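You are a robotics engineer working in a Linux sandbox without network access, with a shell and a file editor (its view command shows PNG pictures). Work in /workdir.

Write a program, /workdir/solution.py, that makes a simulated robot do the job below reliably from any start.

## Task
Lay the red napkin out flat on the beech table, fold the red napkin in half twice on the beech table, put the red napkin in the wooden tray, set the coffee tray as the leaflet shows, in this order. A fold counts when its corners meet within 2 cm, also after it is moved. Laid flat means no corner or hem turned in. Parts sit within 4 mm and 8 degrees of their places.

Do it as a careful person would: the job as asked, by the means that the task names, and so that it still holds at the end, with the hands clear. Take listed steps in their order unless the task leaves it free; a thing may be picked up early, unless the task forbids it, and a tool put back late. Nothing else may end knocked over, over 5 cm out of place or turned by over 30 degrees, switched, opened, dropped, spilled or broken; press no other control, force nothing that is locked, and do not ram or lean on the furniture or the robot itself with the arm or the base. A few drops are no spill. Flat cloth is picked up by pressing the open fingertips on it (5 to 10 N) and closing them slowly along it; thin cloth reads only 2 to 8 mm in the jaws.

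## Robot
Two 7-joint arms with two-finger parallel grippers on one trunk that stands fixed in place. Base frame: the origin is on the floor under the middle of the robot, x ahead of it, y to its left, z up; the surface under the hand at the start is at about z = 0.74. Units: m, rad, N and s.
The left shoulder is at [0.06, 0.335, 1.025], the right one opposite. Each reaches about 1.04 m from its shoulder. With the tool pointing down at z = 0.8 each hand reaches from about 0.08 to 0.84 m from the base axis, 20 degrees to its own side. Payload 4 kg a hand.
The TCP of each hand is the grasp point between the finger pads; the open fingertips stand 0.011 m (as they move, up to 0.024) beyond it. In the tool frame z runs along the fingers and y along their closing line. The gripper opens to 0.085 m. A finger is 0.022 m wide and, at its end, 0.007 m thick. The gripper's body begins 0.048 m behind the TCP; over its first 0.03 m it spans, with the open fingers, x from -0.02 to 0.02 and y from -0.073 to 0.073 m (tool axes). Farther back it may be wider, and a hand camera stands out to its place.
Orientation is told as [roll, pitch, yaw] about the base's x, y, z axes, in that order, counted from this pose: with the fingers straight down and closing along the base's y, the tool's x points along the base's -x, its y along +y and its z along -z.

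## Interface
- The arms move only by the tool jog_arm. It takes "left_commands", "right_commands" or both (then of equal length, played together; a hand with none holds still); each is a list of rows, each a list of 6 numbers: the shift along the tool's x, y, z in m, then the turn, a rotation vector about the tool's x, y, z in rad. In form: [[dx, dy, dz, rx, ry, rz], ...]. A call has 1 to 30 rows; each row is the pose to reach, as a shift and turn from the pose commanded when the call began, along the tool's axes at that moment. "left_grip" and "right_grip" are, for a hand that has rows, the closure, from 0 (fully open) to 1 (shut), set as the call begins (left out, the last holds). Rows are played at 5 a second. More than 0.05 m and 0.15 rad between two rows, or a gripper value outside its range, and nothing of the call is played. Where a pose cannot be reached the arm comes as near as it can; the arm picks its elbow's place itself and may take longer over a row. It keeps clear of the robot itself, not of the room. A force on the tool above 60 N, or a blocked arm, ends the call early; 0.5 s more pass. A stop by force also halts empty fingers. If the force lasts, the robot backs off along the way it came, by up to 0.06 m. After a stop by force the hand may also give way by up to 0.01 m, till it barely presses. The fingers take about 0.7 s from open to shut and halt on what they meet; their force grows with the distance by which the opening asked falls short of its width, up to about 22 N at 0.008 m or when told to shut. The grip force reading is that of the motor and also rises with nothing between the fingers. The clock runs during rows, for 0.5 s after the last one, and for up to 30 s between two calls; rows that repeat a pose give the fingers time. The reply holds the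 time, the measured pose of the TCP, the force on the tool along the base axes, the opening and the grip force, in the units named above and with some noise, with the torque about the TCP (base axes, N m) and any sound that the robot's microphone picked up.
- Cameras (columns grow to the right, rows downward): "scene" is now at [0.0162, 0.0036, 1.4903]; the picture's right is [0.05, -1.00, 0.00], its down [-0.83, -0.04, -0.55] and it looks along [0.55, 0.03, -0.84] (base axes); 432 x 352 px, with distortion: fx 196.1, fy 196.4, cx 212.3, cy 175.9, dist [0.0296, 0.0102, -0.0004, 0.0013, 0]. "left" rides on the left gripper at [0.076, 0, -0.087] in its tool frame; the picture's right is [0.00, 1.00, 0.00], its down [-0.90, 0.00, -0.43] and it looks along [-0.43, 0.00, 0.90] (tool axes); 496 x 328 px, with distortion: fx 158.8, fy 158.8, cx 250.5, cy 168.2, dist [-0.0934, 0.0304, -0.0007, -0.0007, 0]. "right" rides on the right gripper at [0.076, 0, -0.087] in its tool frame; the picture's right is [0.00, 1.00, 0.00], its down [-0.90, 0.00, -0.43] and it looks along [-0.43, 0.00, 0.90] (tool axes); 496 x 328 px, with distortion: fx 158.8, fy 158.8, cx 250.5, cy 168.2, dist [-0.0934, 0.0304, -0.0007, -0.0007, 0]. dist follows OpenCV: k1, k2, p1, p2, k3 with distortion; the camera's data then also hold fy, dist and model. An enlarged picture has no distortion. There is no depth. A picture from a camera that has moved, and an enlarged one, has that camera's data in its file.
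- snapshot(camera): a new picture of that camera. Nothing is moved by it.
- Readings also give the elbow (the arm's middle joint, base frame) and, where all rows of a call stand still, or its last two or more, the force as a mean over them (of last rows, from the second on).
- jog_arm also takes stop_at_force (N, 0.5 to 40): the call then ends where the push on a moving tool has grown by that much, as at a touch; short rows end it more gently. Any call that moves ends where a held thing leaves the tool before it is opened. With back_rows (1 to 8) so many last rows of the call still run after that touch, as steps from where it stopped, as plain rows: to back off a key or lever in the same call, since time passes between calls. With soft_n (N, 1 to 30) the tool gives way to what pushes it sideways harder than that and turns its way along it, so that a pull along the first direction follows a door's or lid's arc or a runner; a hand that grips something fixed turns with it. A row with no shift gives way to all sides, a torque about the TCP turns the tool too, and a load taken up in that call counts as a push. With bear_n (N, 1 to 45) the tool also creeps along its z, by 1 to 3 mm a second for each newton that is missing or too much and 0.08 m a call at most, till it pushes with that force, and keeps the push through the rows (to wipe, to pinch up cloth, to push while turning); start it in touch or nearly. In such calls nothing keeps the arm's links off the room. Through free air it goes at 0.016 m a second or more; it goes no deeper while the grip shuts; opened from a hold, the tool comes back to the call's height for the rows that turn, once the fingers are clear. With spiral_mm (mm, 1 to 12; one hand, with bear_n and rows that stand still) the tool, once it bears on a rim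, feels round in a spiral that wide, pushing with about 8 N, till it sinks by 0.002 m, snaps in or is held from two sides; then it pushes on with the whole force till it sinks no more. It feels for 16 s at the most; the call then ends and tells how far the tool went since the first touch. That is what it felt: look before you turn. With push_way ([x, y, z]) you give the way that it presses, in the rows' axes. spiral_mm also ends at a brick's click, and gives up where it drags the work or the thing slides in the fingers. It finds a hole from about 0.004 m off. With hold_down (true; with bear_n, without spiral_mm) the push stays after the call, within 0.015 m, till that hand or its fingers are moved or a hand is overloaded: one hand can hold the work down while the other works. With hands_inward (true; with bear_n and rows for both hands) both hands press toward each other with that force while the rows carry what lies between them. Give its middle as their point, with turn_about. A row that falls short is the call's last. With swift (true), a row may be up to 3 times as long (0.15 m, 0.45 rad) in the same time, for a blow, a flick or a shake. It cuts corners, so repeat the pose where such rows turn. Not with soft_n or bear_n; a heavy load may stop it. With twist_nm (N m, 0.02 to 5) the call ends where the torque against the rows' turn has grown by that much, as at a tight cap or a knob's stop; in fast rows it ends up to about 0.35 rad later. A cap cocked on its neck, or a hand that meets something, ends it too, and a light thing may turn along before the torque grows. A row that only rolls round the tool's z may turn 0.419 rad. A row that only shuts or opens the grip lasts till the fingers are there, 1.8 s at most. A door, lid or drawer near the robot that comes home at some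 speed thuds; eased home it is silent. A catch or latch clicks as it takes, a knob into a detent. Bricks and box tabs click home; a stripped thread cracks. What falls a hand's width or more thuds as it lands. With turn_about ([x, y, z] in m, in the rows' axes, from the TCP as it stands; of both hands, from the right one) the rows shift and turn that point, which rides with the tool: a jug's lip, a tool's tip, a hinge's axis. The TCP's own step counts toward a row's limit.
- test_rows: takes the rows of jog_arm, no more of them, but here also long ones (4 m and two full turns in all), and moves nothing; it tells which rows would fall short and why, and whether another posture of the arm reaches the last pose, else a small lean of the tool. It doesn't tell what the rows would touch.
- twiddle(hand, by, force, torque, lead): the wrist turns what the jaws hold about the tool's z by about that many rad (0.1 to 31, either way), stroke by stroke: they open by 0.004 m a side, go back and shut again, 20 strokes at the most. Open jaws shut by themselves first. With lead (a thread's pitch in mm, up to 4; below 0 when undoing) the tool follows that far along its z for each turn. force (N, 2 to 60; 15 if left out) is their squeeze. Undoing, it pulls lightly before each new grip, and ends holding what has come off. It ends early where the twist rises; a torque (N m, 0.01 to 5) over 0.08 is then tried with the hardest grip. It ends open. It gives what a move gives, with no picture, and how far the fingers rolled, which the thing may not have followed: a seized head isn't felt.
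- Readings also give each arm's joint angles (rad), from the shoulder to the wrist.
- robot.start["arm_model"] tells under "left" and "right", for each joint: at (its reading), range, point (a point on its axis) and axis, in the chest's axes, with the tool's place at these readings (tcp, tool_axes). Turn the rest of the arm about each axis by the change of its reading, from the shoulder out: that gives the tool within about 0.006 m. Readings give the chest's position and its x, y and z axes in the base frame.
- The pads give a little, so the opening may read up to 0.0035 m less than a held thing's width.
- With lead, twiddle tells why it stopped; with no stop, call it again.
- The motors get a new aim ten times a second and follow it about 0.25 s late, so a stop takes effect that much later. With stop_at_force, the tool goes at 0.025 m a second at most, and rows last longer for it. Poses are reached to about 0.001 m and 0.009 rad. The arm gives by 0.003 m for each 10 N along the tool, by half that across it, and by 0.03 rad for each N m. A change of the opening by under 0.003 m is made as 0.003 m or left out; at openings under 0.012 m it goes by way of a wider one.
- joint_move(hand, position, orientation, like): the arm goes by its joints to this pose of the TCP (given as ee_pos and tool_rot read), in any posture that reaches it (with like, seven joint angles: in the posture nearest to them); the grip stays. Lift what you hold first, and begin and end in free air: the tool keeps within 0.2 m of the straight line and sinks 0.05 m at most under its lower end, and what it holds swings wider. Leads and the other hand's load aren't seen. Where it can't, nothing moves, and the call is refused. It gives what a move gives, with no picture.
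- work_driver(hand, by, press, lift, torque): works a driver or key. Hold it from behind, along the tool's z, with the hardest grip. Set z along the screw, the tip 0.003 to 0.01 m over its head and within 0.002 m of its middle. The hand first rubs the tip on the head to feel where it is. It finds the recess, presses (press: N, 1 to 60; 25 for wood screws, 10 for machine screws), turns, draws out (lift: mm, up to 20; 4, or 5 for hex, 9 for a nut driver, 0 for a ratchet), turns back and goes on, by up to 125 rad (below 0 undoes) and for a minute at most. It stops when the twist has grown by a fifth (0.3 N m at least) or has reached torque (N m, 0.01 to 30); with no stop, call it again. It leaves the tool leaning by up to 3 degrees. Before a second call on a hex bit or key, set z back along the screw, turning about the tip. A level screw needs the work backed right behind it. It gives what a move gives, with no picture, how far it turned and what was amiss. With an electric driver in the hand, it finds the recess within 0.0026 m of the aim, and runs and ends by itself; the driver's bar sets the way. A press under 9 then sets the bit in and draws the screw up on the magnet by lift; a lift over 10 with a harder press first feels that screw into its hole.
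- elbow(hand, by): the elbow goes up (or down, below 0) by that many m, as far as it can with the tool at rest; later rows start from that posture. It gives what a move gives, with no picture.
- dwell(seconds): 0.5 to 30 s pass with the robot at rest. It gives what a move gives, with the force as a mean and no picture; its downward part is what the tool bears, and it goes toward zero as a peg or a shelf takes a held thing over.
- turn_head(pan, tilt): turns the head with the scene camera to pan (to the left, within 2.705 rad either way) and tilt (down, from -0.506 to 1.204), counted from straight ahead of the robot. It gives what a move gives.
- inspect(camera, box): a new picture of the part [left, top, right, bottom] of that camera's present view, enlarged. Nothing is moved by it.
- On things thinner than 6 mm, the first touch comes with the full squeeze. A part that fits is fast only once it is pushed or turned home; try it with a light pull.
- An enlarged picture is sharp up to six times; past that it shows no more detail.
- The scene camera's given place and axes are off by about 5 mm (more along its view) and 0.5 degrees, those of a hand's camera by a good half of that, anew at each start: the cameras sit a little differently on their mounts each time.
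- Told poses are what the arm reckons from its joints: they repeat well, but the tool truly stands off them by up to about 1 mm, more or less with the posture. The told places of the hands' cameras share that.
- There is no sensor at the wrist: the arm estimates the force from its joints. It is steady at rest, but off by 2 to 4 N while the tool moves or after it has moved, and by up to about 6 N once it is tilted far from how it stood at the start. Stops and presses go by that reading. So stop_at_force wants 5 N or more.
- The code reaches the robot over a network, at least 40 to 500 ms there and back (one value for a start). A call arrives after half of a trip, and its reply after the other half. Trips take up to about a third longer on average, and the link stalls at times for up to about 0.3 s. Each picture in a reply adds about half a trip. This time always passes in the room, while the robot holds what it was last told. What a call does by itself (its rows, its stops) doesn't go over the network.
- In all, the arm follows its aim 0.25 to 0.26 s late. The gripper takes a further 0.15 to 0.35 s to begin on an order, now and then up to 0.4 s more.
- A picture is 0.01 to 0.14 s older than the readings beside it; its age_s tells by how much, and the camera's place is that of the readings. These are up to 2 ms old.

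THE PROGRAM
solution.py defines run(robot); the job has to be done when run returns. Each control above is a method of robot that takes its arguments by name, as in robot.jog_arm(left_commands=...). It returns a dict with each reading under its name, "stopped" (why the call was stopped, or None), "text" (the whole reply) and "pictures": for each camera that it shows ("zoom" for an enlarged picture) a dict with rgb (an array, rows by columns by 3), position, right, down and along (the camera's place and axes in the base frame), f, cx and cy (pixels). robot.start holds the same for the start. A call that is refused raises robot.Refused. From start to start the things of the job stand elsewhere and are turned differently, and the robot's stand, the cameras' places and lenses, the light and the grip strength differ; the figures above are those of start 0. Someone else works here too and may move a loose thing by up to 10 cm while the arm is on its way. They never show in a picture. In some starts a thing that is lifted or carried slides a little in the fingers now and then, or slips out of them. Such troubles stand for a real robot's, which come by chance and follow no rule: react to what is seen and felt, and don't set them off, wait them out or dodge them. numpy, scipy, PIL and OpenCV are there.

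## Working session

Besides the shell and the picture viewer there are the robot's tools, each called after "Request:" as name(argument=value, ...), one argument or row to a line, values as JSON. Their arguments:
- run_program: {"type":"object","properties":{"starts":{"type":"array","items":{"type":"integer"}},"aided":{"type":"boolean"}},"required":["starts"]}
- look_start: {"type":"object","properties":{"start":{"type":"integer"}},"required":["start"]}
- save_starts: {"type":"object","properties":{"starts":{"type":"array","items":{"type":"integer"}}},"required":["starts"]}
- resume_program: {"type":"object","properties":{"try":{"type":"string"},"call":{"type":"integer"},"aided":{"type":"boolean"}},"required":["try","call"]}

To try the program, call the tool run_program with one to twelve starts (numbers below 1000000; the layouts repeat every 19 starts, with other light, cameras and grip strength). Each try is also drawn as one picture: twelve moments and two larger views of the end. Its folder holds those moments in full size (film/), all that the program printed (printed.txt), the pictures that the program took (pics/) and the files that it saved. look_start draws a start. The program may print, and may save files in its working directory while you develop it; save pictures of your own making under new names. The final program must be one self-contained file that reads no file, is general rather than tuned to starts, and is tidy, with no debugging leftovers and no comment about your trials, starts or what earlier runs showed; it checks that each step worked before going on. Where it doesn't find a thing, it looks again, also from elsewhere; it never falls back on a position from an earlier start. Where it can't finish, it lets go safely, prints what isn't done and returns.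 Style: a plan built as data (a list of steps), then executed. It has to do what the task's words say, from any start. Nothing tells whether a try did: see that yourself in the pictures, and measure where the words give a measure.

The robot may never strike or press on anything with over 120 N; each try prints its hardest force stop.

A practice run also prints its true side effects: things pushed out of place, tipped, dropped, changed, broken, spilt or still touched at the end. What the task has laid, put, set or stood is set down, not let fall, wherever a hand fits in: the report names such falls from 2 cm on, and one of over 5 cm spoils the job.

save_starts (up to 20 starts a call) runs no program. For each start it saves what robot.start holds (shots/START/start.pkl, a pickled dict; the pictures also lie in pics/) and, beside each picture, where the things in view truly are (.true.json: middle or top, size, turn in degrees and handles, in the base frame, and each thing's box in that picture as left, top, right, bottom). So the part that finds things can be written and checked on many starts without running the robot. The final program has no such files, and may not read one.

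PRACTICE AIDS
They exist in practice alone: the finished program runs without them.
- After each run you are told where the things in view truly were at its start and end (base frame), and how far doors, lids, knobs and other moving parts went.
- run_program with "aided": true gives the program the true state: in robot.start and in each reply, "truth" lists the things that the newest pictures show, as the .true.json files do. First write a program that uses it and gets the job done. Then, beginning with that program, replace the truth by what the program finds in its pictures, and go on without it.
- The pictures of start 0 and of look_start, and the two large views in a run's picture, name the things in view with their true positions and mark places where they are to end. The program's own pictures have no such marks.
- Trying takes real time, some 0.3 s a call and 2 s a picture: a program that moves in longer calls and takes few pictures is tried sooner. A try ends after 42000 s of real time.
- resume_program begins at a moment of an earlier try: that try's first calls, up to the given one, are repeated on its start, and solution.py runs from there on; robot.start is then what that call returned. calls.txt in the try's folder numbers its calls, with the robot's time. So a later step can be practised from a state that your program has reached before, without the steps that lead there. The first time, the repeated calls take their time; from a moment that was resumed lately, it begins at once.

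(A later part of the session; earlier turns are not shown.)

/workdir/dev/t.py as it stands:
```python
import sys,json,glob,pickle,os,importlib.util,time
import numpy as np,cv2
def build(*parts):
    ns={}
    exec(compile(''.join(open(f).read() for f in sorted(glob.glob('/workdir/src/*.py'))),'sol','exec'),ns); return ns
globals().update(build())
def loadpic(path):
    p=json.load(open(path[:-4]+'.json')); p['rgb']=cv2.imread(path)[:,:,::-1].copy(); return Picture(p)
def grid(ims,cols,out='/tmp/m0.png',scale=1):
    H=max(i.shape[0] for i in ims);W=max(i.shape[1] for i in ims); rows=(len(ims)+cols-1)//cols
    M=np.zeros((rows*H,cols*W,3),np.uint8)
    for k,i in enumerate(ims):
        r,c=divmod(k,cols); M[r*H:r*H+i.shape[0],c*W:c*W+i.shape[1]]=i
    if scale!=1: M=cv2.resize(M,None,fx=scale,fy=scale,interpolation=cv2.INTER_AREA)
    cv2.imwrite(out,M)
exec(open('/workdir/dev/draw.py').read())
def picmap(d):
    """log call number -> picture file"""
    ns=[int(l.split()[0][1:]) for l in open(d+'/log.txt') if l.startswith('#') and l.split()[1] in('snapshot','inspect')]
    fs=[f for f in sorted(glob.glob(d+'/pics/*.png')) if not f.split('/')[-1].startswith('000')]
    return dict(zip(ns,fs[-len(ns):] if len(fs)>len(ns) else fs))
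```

```bash
cd /workdir; cat dev/wa.py | head -40; sed -n 1,90p dev/wrap.py | cut -c1-240; cat dev/ly.py
```

```text
import builtins as _b
_SHORT={'find the things on the table':'survey','make room for the napkin':'room','lay the napkin out flat':'flat','fold the napkin in half':'fold1','fold the napkin in half again':'fold2','put the napkin in the wooden tray':'tray','slide the wooden tray back to its place':'back'}
T0=_time.time()
def real(): return _time.time()-T0
_PHASE=['']
def print(*a,**k):
    s=' '.join(map(str,a)); log('PRINT',s,'real %.0f'%real())
    m=re.match(r'(\d+) s, done: (.*)',s); n=TRUTH.get('red napkin')
    if m:
        w=_SHORT.get(m[2]); _PHASE[0]=w
        if w=='flat': _b.print('flat',m[1],n and n['lies_open'],end='; ')
        elif w=='fold1': _b.print(w,n and apart()[:2],end='; ')
        elif w in('fold2','tray'): _b.print(w,m[1],n and apart()[-1],end='; ')
        elif m[2].startswith('take the hands'): _b.print('end',m[1],end='; ')
    else:
        if 'could not' in s: _PHASE[0]=''; s=s.split(':')[-1]+' %s'%(n and (apart()[:2],apart()[-1]),)
        _b.print(s,**{'end':'; ',**k})
_look2=look_at_napkin
def look_at_napkin(job):
    c=_look2(job)
    if real()>REAL_FLAT and _PHASE[0] not in('flat','fold1','fold2') and not is_whole_square(c,0.004) or real()>REAL_FLAT+1500: raise TimeUp()
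    return c
_spread=corner_spread
def corner_spread(job,cloth,number):
    o=_spread(job,cloth,number); log('SPREAD %.1f true %s'%(1000*o,apart()[-1])); _b.print('(est %.0f)'%(1000*o),end=' '); return o
_wrap('look_for_fallen',lambda o,job,name,xy: log('FALLEN',name,o and ('%.2f'%o.score,r3(o.middle),r3(o.axes[:,2],2)),TRUTH.get(FULL[name])))
def topple(job,name):
    rig=job.rig; part=find_part(job,name); posts=obstacles(job,name); S=part.shape; opts=[]
    for yaw in np.radians(np.arange(0,360,15)):
        grip=Grip(name,yaw,0.0); tool=grip.tool(part)
        for sense in(1,-1):
            t=tool.copy(); t[4]+=sense*0.95; held=grip.held(name,t); t[2]+=FLOOR_Z+0.004-held.bounds(0.0)[:,2].min(); held=grip.held(name,t)
            way=direction(held.axes[:2,2]); lie=held.foot[:2]+np.outer(np.linspace(0,S.height,5),way)
            room=min([(length(lie-(x,y))-r-S.radius).min() for x,y,_,r in posts]+[(-job.room.things['crockery tray'].outside_by(lie)-S.radius).min()])
            handle=[(*part.place(CUP_HANDLE),0.009)]*(name=='cup')
            opts.append((strain(job,tool,hand_points(grip.opening),posts+handle)+strain(job,t,hand_points(grip.opening),posts)-100*min(room,0.01)+4*max(-3.8-t[5],0)+8*max(-axes_of(t)[:2,2]@direction(t[:2]-(0.06,-0.335))-0.6,0),grip,t))
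    c,grip,t=min(opts,key=lambda o:o[0]); log('TOPPLE',name,c,r3(t))
    if not pick_up(job,part,grip): return


# ================================================================ development harness
import time as _time, pickle as _pickle, traceback as _tb
_LOG=open('log.txt','a')
import builtins as _b
def log(*a): _b.print(' '.join(map(str,a)).replace(', ',',').replace('-0.0,','0,').replace('0.0,','0,').replace('[0.','[.').replace(',0.',',.').replace('-0.','-.'),file=_LOG,flush=True)
def r3(v,n=3): return np.round(np.asarray(v,float),n).tolist()
TRUTH={}
class Spy:
    def __init__(s,robot):
        s.r=robot; s.Refused=robot.Refused; s.n=0; s.start=robot.start; s.note(s.start)
        if 'left_ee_pos' not in s.start: s.start=s.dwell(seconds=0.5)
    def note(s,o):
        for t in (o.get('truth') or []): TRUTH[t['name']]=t
    def __getattr__(s,name):
        f=getattr(s.r,name)
        def call(**k):
            t=_time.time(); o=f(**k); s.n+=1; s.note(o)
            if name in('snapshot','inspect'): log('#%d'%s.n,name,k.get('camera')); return o
            hs=[h for h in HANDS if h+'_commands' in k or k.get('hand')==h]
            opts={a:b for a,b in k.items() if not a.endswith('commands') and a not in('like',)}
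            log('#%d'%s.n,name[:4],len(k.get(hs[0]+'_commands',[])) if hs else '',{a:(round(b,2) if isinstance(b,float) else b) for a,b in opts.items()},'t',o.get('time'),o.get('stopped') or '',
                *['%s %s %s F%s gap %s q%s'%(h[0].upper(),r3(o[h+'_ee_pos']),r3(o[h+'_tool_rot'],2),r3(o[h+'_contact_force'],0),o[h+'_finger_gap'],r3(o[h+'_joint angles'],1)) for h in hs if h+'_ee_pos' in o])
            ex=[l for l in o['text'].split('\n') if l and not l.startswith(('left_','right_','time','chest','head','left joints','right joints'))]
            if ex: log('    ',ex)
            return o
        return call
def ip(p): return tuple(int(round(float(v))) for v in p)
_PIC=[0]; _LAST={}; LIMIT=[1e9]
class TimeUp(Exception): pass
def save_cloth(c,tag,pinches=()):
    n=TRUTH.get('red napkin'); o=draw_cloth(c,n and n['own_corners'],'%s %s'%(tag,n['lies_open'] if n else ''))
    for h,p in pinches:
        col=(0,255,0) if h=='left' else (255,255,0); a=unit(p.ridge); b=unit(p.ridge+np.pi/2)*p.opening/2
        for sg in(1,-1): cv2.line(o,ip(c.view.pixel(p.spot+sg*b-0.011*a)),ip(c.view.pixel(p.spot+sg*b+0.011*a)),col,3)
    cv2.imwrite('top_%s.png'%tag,o)
def apart():
    C=np.array(TRUTH['red napkin']['own_corners']); return sorted(int(1000*length(a[:2]-b[:2])) for a,b in itertools.combinations(C,2))
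def truth(tag):
    n=TRUTH.get('red napkin')
    if n: log('TRUE',tag,n['lies_open'],n['top_z'],n['own_corners'],apart())
def _describe(job,c,word):
    log(word,_LAST['tag'],'call',job.rig.robot.n,'t',job.rig.reply['time'],'area %.3f hem %.2f'%(c.area/NAPKIN**2,c.hem.mean()),'sides',r3(c.sides()),'bulge %.3f'%c.bulge(),'blunt',(1000*c.blunted()).round().astype(int).tolist(),'corners',[
    truth(_LAST['tag']); save_cloth(c,_LAST['tag'])
_look=look_at_napkin
def look_at_napkin(job):
    c=_look(job); _PIC[0]+=1; _LAST['tag']='%02d'%_PIC[0]
    _describe(job,c,'LOOK')
    if job.rig.reply['time']>LIMIT[0] or job.misses>7: raise TimeUp()
    return c
_approach=approach
def approach(job,cloth,pinches,least=0.65,**k):
    log('TAKE',{h:(('corner' if getattr(p,'corner',None) else 'hem' if getattr(p,'hems',None) else 'fold'),r3(p.spot),round(np.degrees(p.ridge)),round(p.opening,3)) for h,p in pinches.items()})
    save_cloth(cloth,_LAST['tag'],pinches.items()); before={h:p.spot.copy() for h,p in pinches.items()}
    o=_approach(job,cloth,pinches,least,**k); log('NEAR',o,{h:r3(1000*(p.spot-before[h]),1) for h,p in pinches.items()}); return o
_shift_to=Cloth.shift_to
def shift_to(self,other,xy):
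    o=_shift_to(self,other,xy); log('  like %.2f'%o[1]); return o
Cloth.shift_to=shift_to
_plan=plan_spread
def _say(s,t): log('PLAN n',len(s.holds),'by_hem',s.by_hem,'way',s.way,'turn %.2f span %.3f widest %.3f cost %.2f cpu %.1f'%(s.turn,s.span,s.widest,s.cost,_time.process_time()-t),'OVER'*s.turn_over); return s
def plan_spread(job,cloth,last_hem,one_handed):
    t=_time.process_time(); return _say(_plan(job,cloth,last_hem,one_handed),t)
_over=plan_turning_over
def plan_turning_over(job,cloth):
    t=_time.process_time(); return _say(_over(job,cloth),t)
_into=look_into_tray
def look_into_tray(job):
    c=_into(job); _PIC[0]+=1; _LAST['tag']='%02d'%_PIC[0]
    if c.found: _describe(job,c,'INTO')
    return c
_shortfall=shortfall
def shortfall(a,b,*r):
    o=_shortfall(a,b,*r); log("SHORT",r3(1000*o,1),r3(1000*np.array(r),1)); return o
_home=draw_page_home
def draw_page_home(job,*a):
    o=_home(job,*a); log('HEM',r3(a[0]),r3(o)); truth('page'); return o
PEEK=[0]
"""per-layer corner offsets (along the way, toward the near side, up) from the bottom layer's corner"""
import sys; exec(open('/workdir/dev/t.py').read())
exec(open('/workdir/dev/zq.py').read().split("if __name__")[0].split('read())',1)[1])
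for d in sorted(glob.glob('/workdir/runs/%s_*'%sys.argv[1])):
    s=d.split('start')[1]
    if sys.argv[2:] and s not in sys.argv[2:]: continue
    order=None; last=None
    for tag,(f,C,op,tray) in looks(sys.argv[1],s).items():
        if C is None: continue
        C=np.array(C); m=max(length((p-q)[:2]) for p,q in itertools.combinations(C,2))
        if float(op)>0.9:
            c=C[:,:2]-C[:,:2].mean(0); order=[int(np.argmax(c@v)) for v in((1,-1),(-1,-1),(-1,1),(1,1))]
        elif order and m<0.065 and (last is None or np.abs(C-last).max()>0.002):
            P=loadpic(f); z=0.747 if tray else 0.742; c=where(P,z); v=TopView(P,c-0.13,c+0.13,0.001,z)
            K=Cloth.__new__(Cloth); K.view=v; K.redness=cloth_tones(v)[0]; K.mask=length(v.xy-c)<0.06
            w=float(K.weave_at(c[None])[0]); dg=heading(C[:,:2].mean(0)-c)+np.pi/4; w=dg+wrap(w-dg,np.pi/2)
            D=C[order]-C[order[0]]; D[:,:2]=turned(D[:,:2],-w)*(1,-1); last=C
            print(s,tag,'tray ' if tray else 'table',*['%3d %3d %3d |'%tuple((1000*q).round()) for q in D[1:]],'max',int(1000*m),'3d',int(1000*max(length(p-q) for p,q in itertools.combinations(C,2))),'head %.0f'%np.degrees(w))
```

```bash
cd /workdir; ls; wc -l src/*.py dev/*.py; cat src/10_core.py src/20_room.py
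```

```text
__pycache__
dev
old
pics
runs
shots
solution.py
src
src_v1
start0
   348 src/10_core.py
   130 src/20_room.py
   216 src/30_clothvis.py
   119 src/35_job.py
   165 src/40_handling.py
   297 src/42_flatten.py
   222 src/45_fold.py
   271 src/50_partvis.py
   443 src/55_coffee.py
    62 src/90_plan.py
    81 dev/base.py
    42 dev/cal.py
    18 dev/cmpmask.py
     6 dev/col.py
     9 dev/cs.py
    19 dev/cy2.py
    25 dev/cyc.py
    14 dev/draw.py
   120 dev/e2.py
    10 dev/e3.py
    45 dev/e4.py
    88 dev/e5.py
    80 dev/e6.py
    73 dev/e7.py
    78 dev/e8body.py
    10 dev/ec.py
     8 dev/ev.py
    19 dev/f2tab.py
     9 dev/fe.py
    11 dev/fe2.py
    19 dev/fe3.py
    12 dev/fe4.py
    40 dev/fg.py
    19 dev/fl.py
    10 dev/fl2.py
    13 dev/fv.py
    24 dev/ik.py
     8 dev/k.py
    31 dev/k2.py
     8 dev/lb.py
    27 dev/lk.py
    18 dev/ly.py
     4 dev/m.py
    68 dev/mock.py
    14 dev/mock2.py
    13 dev/mont.py
    19 dev/n1.py
    13 dev/near.py
    30 dev/nn.py
    28 dev/pb.py
    32 dev/pg.py
    36 dev/pk.py
    24 dev/puck.py
    32 dev/rg.py
    26 dev/rt.py
    15 dev/seq.py
    16 dev/stk.py
    28 dev/su.py
     3 dev/sub.py
    21 dev/t.py
    24 dev/tg.py
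    15 dev/tops.py
    11 dev/tp.py
    12 dev/tp2.py
     8 dev/tp3.py
    21 dev/tr.py
    28 dev/vis.py
    30 dev/w1.py
    68 dev/wa.py
    79 dev/wrap.py
    51 dev/wrapc.py
    31 dev/wu.py
    22 dev/x0.py
     6 dev/x1.py
    33 dev/x2.py
    34 dev/x3.py
    22 dev/zq.py
    18 dev/zs.py
  4202 total
"""Flatten, fold and put away the napkin, then set the coffee tray as its leaflet shows."""
import collections
import copy
import itertools
import re

import cv2
import numpy as np
from scipy import ndimage
from scipy.optimize import least_squares
from scipy.spatial.transform import Rotation

HANDS = ("left", "right")
SIDE = {"left": 1.0, "right": -1.0}
TABLE_Z = 0.74
FULL_GAP = 0.085
WRIST_BACK = 0.31        # from the TCP to the wrist's bend
WRIST_NEAREST = 0.262    # the elbow folds no further than this wrist-to-shoulder distance
WRIST_FARTHEST = 0.69
POSTURE = [-0.3, 0.58, -0.8, 1.45, 0.45, 1.35, 1.9]         # the joints of either arm over the table
POSTURE_PLAY = [1.3, 0.58, 1.25, 1.5, 1.5, 1.3, np.inf]
FINGERS_DOWN = np.diag([-1.0, 1.0, -1.0])
# An open finger's end and its inner edge as the hand's camera sees them: from, to, and the way off the finger.
FINGER_EDGES = [((0.011, 0.0437, 0.008), (0.011, 0.0477, 0.008), (0, 0, 1)),
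                ((-0.011, 0.0427, -0.014), (-0.011, 0.0427, 0.004), (0, -1, 0))]


class StepFailed(Exception):
    """A step that could not be brought off."""


# ---------------------------------------------------------------- geometry

def unit(angle):
    return np.array([np.cos(angle), np.sin(angle)])


def heading(v):
    return float(np.arctan2(v[1], v[0]))


def length(v):
    return np.linalg.norm(v, axis=-1)


def direction(v):
    return np.asarray(v, float) / length(v)


def turned(v, angle):
    c, s = np.cos(angle), np.sin(angle)
    return np.asarray(v, float) @ np.array([[c, s], [-s, c]])


def wrap(angle, period=2 * np.pi):
    return (angle + period / 2) % period - period / 2


def at_height(xy, z):
    xy = np.asarray(xy, float)
    return np.concatenate([xy, np.broadcast_to(z, xy.shape[:-1])[..., None]], axis=-1)


def pose(xy, z, yaw, pitch=0.0, roll=0.0):
    """A tool pose. The yaw is not wrapped: it also tells which way the wrist is wound."""
    return np.array([xy[0], xy[1], z, roll, pitch, yaw], float)


def axes_of(tool):
    """The tool's x, y and z axes, as a matrix's columns."""
    (cr, cp, cy), (sr, sp, sy) = np.cos(tool[3:]).tolist(), np.sin(tool[3:]).tolist()
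    return np.array([[-cy * cp, cy * sp * sr - sy * cr, -cy * sp * cr - sy * sr],
                     [-sy * cp, sy * sp * sr + cy * cr, cy * sr - sy * sp * cr],
                     [sp, cp * sr, -cp * cr]])


def pose_from(position, axes, near_yaw):
    angles = Rotation.from_matrix(axes @ FINGERS_DOWN).as_euler("xyz")
    return np.array([*position, *angles[:2], near_yaw + wrap(angles[2] - near_yaw)])


def shifted(tool, dz=0.0, xy=(0.0, 0.0)):
    return tool + np.array([xy[0], xy[1], dz, 0, 0, 0])


def fingertip(gap):
    """How far the fingertips stand beyond the TCP at this opening."""
    return float(np.interp(gap, [0, 0.03, 0.05, 0.07, FULL_GAP], [0.0245, 0.0235, 0.0215, 0.0165, 0.011]))


def wrist_of(tool):
    return tool[:3] - WRIST_BACK * axes_of(tool)[:, 2]


def wrist_reach(hand, tool):
    """Distance from the shoulder to the wrist."""
    return float(length(wrist_of(tool) - [0.06, 0.335 * SIDE[hand], 1.025]))


def middle_yaw(hand, xy):
    """The tool's yaw that leaves the last joint most room, with the wrist over this place."""
    bearing = np.arctan2(SIDE[hand] * xy[1] - 0.335, xy[0] - 0.06)
    return SIDE[hand] * (2.75 + max(1.1 * bearing, -0.9))


def yaw_allowed(hand, tool):
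    """Whether the last joint stays clear of its ends."""
    return abs(tool[5] - middle_yaw(hand, wrist_of(tool))) < 2.45 + 0.5 * abs(tool[3])


def beyond_reach(hand, tool):
    reach = wrist_reach(hand, tool)
    return max(WRIST_NEAREST - reach, reach - WRIST_FARTHEST, 0.0)


def leaned_into_reach(hand, tool):
    """The pose, pitched about the jaws' closing line as little as the arm's reach asks for."""
    if not beyond_reach(hand, tool):
        return tool.copy()
    options = [tool + np.array([0, 0, 0, 0, lean, 0]) for lean in sorted(np.linspace(-0.3, 0.3, 21), key=abs)]
    return min(options, key=lambda option: beyond_reach(hand, option))


def lattice(moves, reach):
    """All sums of the moves, each taken from -reach to reach times."""
    counts = np.indices([2 * reach + 1] * len(moves)).reshape(len(moves), -1).T - reach
    return counts @ moves


# ---------------------------------------------------------------- pictures

class Picture:
    """A camera picture and its projection."""

    def __init__(self, data):
        self.rgb = data["rgb"]
        self.position = np.array(data["position"], float)
        self.axes = np.array([data["right"], data["down"], data["along"]], float)
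        self.focal = np.array([data["f"], data.get("fy", data["f"])], float)
        self.centre = np.array([data["cx"], data["cy"]], float)
        self.dist = data.get("dist")

    def corrected(self, error):
        """The picture with its camera shifted and turned by this much, along the camera's own axes."""
        picture = copy.copy(self)
        picture.position = self.position + error[:3] @ self.axes
        picture.axes = Rotation.from_rotvec(error[3:]).as_matrix().T @ self.axes
        return picture

    def project(self, points):
        local = (np.asarray(points, float) - self.position) @ self.axes.T
        depth = np.maximum(local[..., 2], 1e-3)
        x, y = local[..., 0] / depth, local[..., 1] / depth
        if self.dist is not None:
            k1, k2, p1, p2, k3 = self.dist
            r = x * x + y * y
            gain = 1 + r * (k1 + r * (k2 + r * k3))
            x, y = (x * gain + 2 * p1 * x * y + p2 * (r + 2 * x * x),
                    y * gain + p1 * (r + 2 * y * y) + 2 * p2 * x * y)
        return np.stack([x, y], axis=-1) * self.focal + self.centre

    def holds(self, pixels):
        rows, columns = self.rgb.shape[:2]
        return np.all((pixels >= 0) & (pixels <= [columns - 1, rows - 1]), axis=-1)


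def sample(image, pixels):
    """The image, interpolated at an array of (column, row) places."""
    flat = np.asarray(pixels, np.float32).reshape(-1, 2)
    grid = np.concatenate([flat, np.zeros((-len(flat) % 1024, 2), np.float32)]).reshape(-1, 1024, 2)
    values = cv2.remap(image, grid, None, cv2.INTER_LINEAR, borderMode=cv2.BORDER_REPLICATE)
    return values.reshape(-1, *image.shape[2:])[:len(flat)].reshape(np.shape(pixels)[:-1] + image.shape[2:])


class TopView:
    """A picture redrawn as a map of a level plane: x runs up it and y to its left."""

    def __init__(self, picture, low, high, step=0.001, z=TABLE_Z + 0.002):
        self.high, self.step = np.array(high, float), step
        rows, columns = np.round((self.high - low) / step).astype(int)
        self.xy = self.place(np.stack(np.meshgrid(np.arange(columns), np.arange(rows)), axis=-1))
        pixels = picture.project(at_height(self.xy, z))
        self.seen = picture.holds(pixels)
        self.rgb = cv2.GaussianBlur(sample(picture.rgb, pixels).astype(np.float32), (0, 0), 0.7) + 4
        self.red = np.log(self.rgb[..., 0] / self.rgb[..., 1])
        self.yellow = np.log(self.rgb[..., 1] / self.rgb[..., 2])

    def place(self, pixels):
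        return self.high - np.asarray(pixels, float)[..., ::-1] * self.step

    def pixel(self, xy):
        return ((self.high - xy) / self.step)[..., ::-1]

    def at(self, image, xy):
        return sample(image.astype(np.float32), self.pixel(xy))


def correlation(a, b):
    a, b = np.ravel(a) - np.mean(a), np.ravel(b) - np.mean(b)
    return float(a @ b / (length(a) * length(b) + 1e-9))


# ---------------------------------------------------------------- the robot

class Rig:
    """The arms and cameras, worked by absolute poses in the base frame."""

    def __init__(self, robot):
        self.robot = robot
        self.reply = robot.start
        self.aim = {hand: pose((0, 0), 0, 0) for hand in HANDS}
        self.resync()
        self.lens = {}
        self.camera_error = {name: np.zeros(6) for name in (*HANDS, "scene")}

    def resync(self):
        for hand in HANDS:
            angles = self.reply[hand + "_joint angles"]
            bearing = np.arctan2(SIDE[hand] * self.reply[hand + "_ee_pos"][1] - 0.335,
                                 self.reply[hand + "_ee_pos"][0] - 0.06)
            self.aim[hand][5] = SIDE[hand] * (2.9 + 1.1 * bearing - angles[6])
            self.aim[hand] = self.measured(hand)

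    def measured(self, hand):
        tool = np.array(list(self.reply[hand + "_ee_pos"]) + list(self.reply[hand + "_tool_rot"]), float)
        tool[5] = self.aim[hand][5] + wrap(tool[5] - self.aim[hand][5])
        return tool

    def gap(self, hand):
        return self.reply[hand + "_finger_gap"]

    def force(self, hand):
        return np.array(self.reply[hand + "_contact_force"])

    def move(self, paths, gaps=None, speed=0.22, spin=0.7, rest=0, go_on=False, **options):
        """Lead each hand through its waypoints, in step with the other. Tells whether all rows ran.

        With go_on, the move is carried on if a held thing leaves a hand on the way.
        """
        paths = {hand: np.atleast_2d(path) for hand, path in paths.items()}
        rows = {hand: [self.aim[hand]] for hand in paths}
        for leg in range(len(next(iter(paths.values())))):
            steps = {hand: paths[hand][leg] - rows[hand][-1] for hand in paths}
            seconds = max(max(length(d[:3]) / speed, length(d[3:]) / spin) for d in steps.values())
            count = max(1, int(np.ceil(5 * seconds - 1e-6)))
            for hand in paths:
                rows[hand] += [rows[hand][-1] + steps[hand] * (i + 1) / count for i in range(count)]
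        rows = {hand: np.array(r[1:] + r[-1:] * rest) for hand, r in rows.items()}
        if speed > 0.24 or spin > 0.72:
            options["swift"] = True
        while len(next(iter(rows.values()))):
            count = min(self._rows_that_fit(hand, r) for hand, r in rows.items())
            if not self._play({hand: r[:count] for hand, r in rows.items()}, gaps or {}, options):
                lost = re.search(r"row (\d+).*left the tool", self.reply["stopped"] or "")
                if not (lost and go_on):
                    return False
                left_over = {hand: r[min(int(lost[1]), len(r) - 1):] for hand, r in rows.items()}
                return self.move(left_over, None, speed, spin, go_on=True, **options)
            rows, gaps = {hand: r[count:] for hand, r in rows.items()}, None
        return True

    def _rows_that_fit(self, hand, rows):
        too_far = np.flatnonzero(length(rows[:30, 3:] - self.aim[hand][3:]) > 3.0)
        return too_far[0] if len(too_far) else min(30, len(rows))

    def _play(self, rows, gaps, options):
        call = dict(options)
        for hand, tools in rows.items():
            origin, frame = self.aim[hand][:3], axes_of(self.aim[hand])
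            call[hand + "_commands"] = [
                [*map(float, (tool[:3] - origin) @ frame),
                 *map(float, Rotation.from_matrix(frame.T @ axes_of(tool)).as_rotvec())] for tool in tools]
            if hand in gaps:
                call[hand + "_grip"] = float(np.clip(1 - gaps[hand] / FULL_GAP, 0, 1))
        self.reply = self.robot.jog_arm(**call)
        cut_short = bool(self.reply["stopped"]) or "out of reach" in self.reply["text"]
        for hand, tools in rows.items():
            self.aim[hand] = tools[-1].copy()
            off = self.measured(hand) - self.aim[hand]
            if cut_short or "bear_n" in options or length(off[:3]) > 0.004 or length(off[3:]) > 0.03:
                self.aim[hand] = self.measured(hand)
        return not cut_short

    def dash(self, paths, gaps=None):
        """A quick move of empty hands through free air."""
        return self.move(paths, gaps, speed=0.5, spin=2.0, rest=1, go_on=True)

    def stay(self, hands, gap=None, rows=1, **options):
        """Stand still, to work the fingers or to press."""
        gaps = None if gap is None else dict.fromkeys(hands, gap)
        return self.move({hand: self.aim[hand] for hand in hands}, gaps, rest=rows - 1, **options)

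    def wound_up(self, hand):
        """Whether the arm has strayed into a posture that leaves its joints little room."""
        return np.any(np.abs(np.subtract(self.reply[hand + "_joint angles"], POSTURE)) > POSTURE_PLAY)

    def repose(self, hand, tool):
        """Go by the joints to this pose, in the arm's usual posture. Tells whether there was a way."""
        try:
            self.reply = self.robot.joint_move(hand=hand, position=[float(v) for v in tool[:3]],
                                               orientation=[float(wrap(v)) for v in tool[3:]], like=POSTURE)
        except self.robot.Refused:
            return False
        self.resync()
        return True

    def snapshot(self, camera):
        picture = Picture(self.robot.snapshot(camera=camera)["pictures"][camera]).corrected(self.camera_error[camera])
        self.lens[camera] = picture, self._mount(camera)
        return picture

    def _mount(self, camera):
        tool = self.measured(camera) if camera in HANDS else np.zeros(6)
        return tool[:3], axes_of(tool)

    def enlarge(self, camera, points):
        """An enlarged picture that holds these points."""
        if camera not in self.lens:
            self.snapshot(camera)
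        lens, (origin_then, axes_then) = self.lens[camera]
        origin, axes = self._mount(camera)
        pixels = lens.project(origin_then + (points - origin) @ axes @ axes_then.T)
        size = np.array(lens.rgb.shape[1::-1])
        low = np.clip(np.floor(pixels.min(axis=0)) - 2, 0, size - 20)
        high = np.clip(np.ceil(pixels.max(axis=0)) + 2, low + 20, size)
        reply = self.robot.inspect(camera=camera, box=[int(v) for v in (*low, *high)])
        return Picture(reply["pictures"]["zoom"]).corrected(self.camera_error[camera])

    def gauge_by_fingers(self, hand):
        """Learn how a hand's camera sits on its mount from where it shows the open fingers' edges."""
        picture, tool = self.snapshot(hand), self.measured(hand)
        red = np.log(cv2.GaussianBlur(picture.rgb[..., 0].astype(np.float32), (0, 0), 0.6) + 40)
        edges = [(np.linspace(first, last, 6) * (1, side, 1), 0.0008 * np.array(outward) * (1, side, 1))
                 for first, last, outward in FINGER_EDGES for side in (1, -1)]
        inner, outer = (tool[:3] + np.concatenate([points + sense * outward for points, outward in edges]) @ axes_of(tool).T
                        for sense in (-1, 1))
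        error = np.zeros(3)
        for step, reach in ((0.001, 12), (0.00025, 4)):
            errors = error + lattice(np.eye(3) * step, reach)
            dark, light = (sample(red, picture.project(points - (errors @ picture.axes)[:, None]))
                           for points in (inner, outer))
            scores = np.sqrt(np.maximum(light - dark, 0)).mean(axis=1)
            error = errors[np.argmax(scores)]
        if scores.max() > 0.5 and length(error[:2]) < 0.008:
            self.camera_error[hand][:3] += error

    def level_head(self):
        self.reply = self.robot.turn_head(pan=0.0, tilt=1.0)


# ---------------------------------------------------------------- seeing the table

class Box:
    """A rectangle on the table. Its yaw is the heading of its first side."""

    def __init__(self, centre, yaw, size):
        self.centre, self.yaw, self.size = np.array(centre, float), float(yaw), np.array(size, float)

    def place(self, local):
        return self.centre + turned(local, self.yaw)

    def local(self, xy):
        return turned(xy - self.centre, -self.yaw)

    def corners(self):
        return self.place(self.size / 2 * [(1, 1), (-1, 1), (-1, -1), (1, -1)])

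    def outside_by(self, xy):
        return np.max(np.abs(self.local(xy)) - self.size / 2, axis=-1)


def best_box(view, feature, size, yaws, front_only=False):
    """The rectangle of this size in which the feature most exceeds that of its surround, and by how much."""
    reach = int((length(size) / 2 + 0.03) / view.step)
    offsets = -np.moveaxis(np.mgrid[-reach:reach + 1, -reach:reach + 1], 0, -1) * view.step
    found = []
    for yaw in yaws:
        shape = Box((0, 0), yaw, size)
        outside = shape.outside_by(offsets)
        inner = np.clip(0.5 - outside / view.step, 0, 1) * (1 + 2 * (outside > -0.02))
        outer = np.clip(0.5 + outside / view.step, 0, 1) * (outside < 0.02)
        if front_only:
            outer *= shape.local(offsets)[..., 1] < 0
        kernel = inner / inner.sum() - outer / outer.sum()
        response = cv2.filter2D(feature.astype(np.float32), -1, kernel.astype(np.float32),
                                borderType=cv2.BORDER_CONSTANT)
        _, score, _, pixel = cv2.minMaxLoc(response)
        found.append((score, Box(view.place(pixel), yaw, size)))
    return max(found, key=lambda option: option[0])


def first_fall(places, profile, by):
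    """The first of the places at which the profile has dropped by so much within three steps."""
    return float(places[3 + np.argmax(np.append(profile[:-4] - profile[3:-1], np.inf) > by)])


def tones(view, wood):
    """How much redder, yellower and lighter than the bare wood each place is."""
    return [channel - np.median(channel[wood & view.seen])
            for channel in (view.red, view.yellow, np.log(view.rgb[..., 1]))]


# For each thing: the size and the height of its outline, and its colour as a function of the tones.
OUTLINES = {
    "crockery tray": ((0.27, 0.19), 0.006, lambda red, yellow, light: (-red - 0.2) / 0.15 * (light < 0.3)),
    "wooden tray": ((0.245, 0.245), 0.018,
                    lambda red, yellow, light: (red - 0.3 * np.clip(light, -0.5, 0.5) - 0.04) / 0.2 * (yellow > -0.05)),
    "leaflet": ((0.42, 0.02), 0.005, lambda red, yellow, light: (-yellow - 0.08) / 0.1 * np.clip(light / 0.2, 0, 1)),
    "coffee tray": ((0.25, 0.15), 0.007,
                    lambda red, yellow, light: np.maximum((yellow - 0.03) / 0.2, (light - 0.3) / 0.15)),
}


class Room:
    """Where the table's edges, the three trays and the leaflet are."""

    def __init__(self, picture):
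        low, high = (0.1, -0.8), (0.9, 0.72)
        view = TopView(picture, low, high, 0.004, TABLE_Z)
        x, y = view.xy[..., 0], view.xy[..., 1]
        middle = (x > 0.28) & (x < 0.62) & (np.abs(y) < 0.55)
        red, yellow, light = tones(view, middle)
        near, aside = x[:, 0] < 0.33, y[0] > 0.4
        colours = np.dstack([red / 0.06, yellow / 0.06, light / 0.15])[near][:, np.abs(y[0]) < 0.55]
        change = np.median(length(colours[3:] - colours[:-3]), axis=1)
        self.front = float(x[near, 0][3 + np.argmax(np.append(change[:-1], np.inf) > 2.2)]) + 0.008
        tint = np.median(yellow[(x[:, 0] > 0.4) & (x[:, 0] < 0.9)][:, aside], axis=0)
        self.left = first_fall(y[0, aside][::-1], tint[::-1], 0.12) - 0.004
        self.things = {}
        for name, (_, height, _) in OUTLINES.items():
            view = TopView(picture, low, high, 0.004, TABLE_Z + height)
            if not self._find(name, view, middle, np.radians(np.arange(-134, -45, 2))):
                raise StepFailed(f"the {name} is not to be seen")

    def _find(self, name, view, wood, yaws):
        size, _, colour = OUTLINES[name]
        free = view.seen & self.on_table(view.xy, -0.02) & (self.clearance(view.xy, but=name) > -0.005)
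        if name == "leaflet":
            free &= (view.xy[..., 0] > self.front + 0.2) & (np.abs(view.xy[..., 1]) < 0.5)
        elif "leaflet" in self.things:
            free &= view.xy[..., 0] < self.back(view.xy[..., 1])
        feature = np.clip(colour(*tones(view, wood)), 0, 1) * free
        score, box = best_box(view, feature, np.array(size), yaws, front_only=name == "leaflet")
        if score > 0.25:
            self.things[name] = Box(box.place((0, 0.09)), box.yaw, (0.42, 0.2)) if name == "leaflet" else box
        return score > 0.25

    def find_again(self, name, picture):
        """Bring a tray's place up to date from a nearer picture. Tells whether it shows there."""
        box = self.things[name]
        view = TopView(picture, box.centre - 0.3, box.centre + 0.3, 0.0025, TABLE_Z + OUTLINES[name][1])
        wood = self.on_table(view.xy) & (self.clearance(view.xy) > 0.01)
        return self._find(name, view, wood, box.yaw + np.radians(np.arange(-30, 31, 1.5)))

    def shift(self, offset):
        """Shift all that only the scene camera has measured."""
        self.front, self.left = self.front + offset[0], self.left + offset[1]
        for name in self.things.keys() - {"wooden tray"}:
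            self.things[name].centre += offset

    def on_table(self, xy, margin=0.0):
        return (xy[..., 0] > self.front + margin) & (xy[..., 1] < self.left - margin)

    def clearance(self, xy, but=None):
        """How far these points are from the trays and the leaflet."""
        return np.min([np.ones(np.shape(xy)[:-1])]
                      + [box.outside_by(xy) for name, box in self.things.items() if name != but], axis=0)

    def free_sides(self):
        """The least and the greatest y of the free strip between the trays."""
        return (max(self.things[name].corners()[:, 1].max() for name in ("coffee tray", "crockery tray")),
                self.things["wooden tray"].corners()[:, 1].min())

    def back(self, y):
        """The x of the leaflet's foot line at this y."""
        leaflet = self.things["leaflet"]
        foot = leaflet.place((0, -0.1))
        return foot[0] + (y - foot[1]) / np.tan(leaflet.yaw)
```

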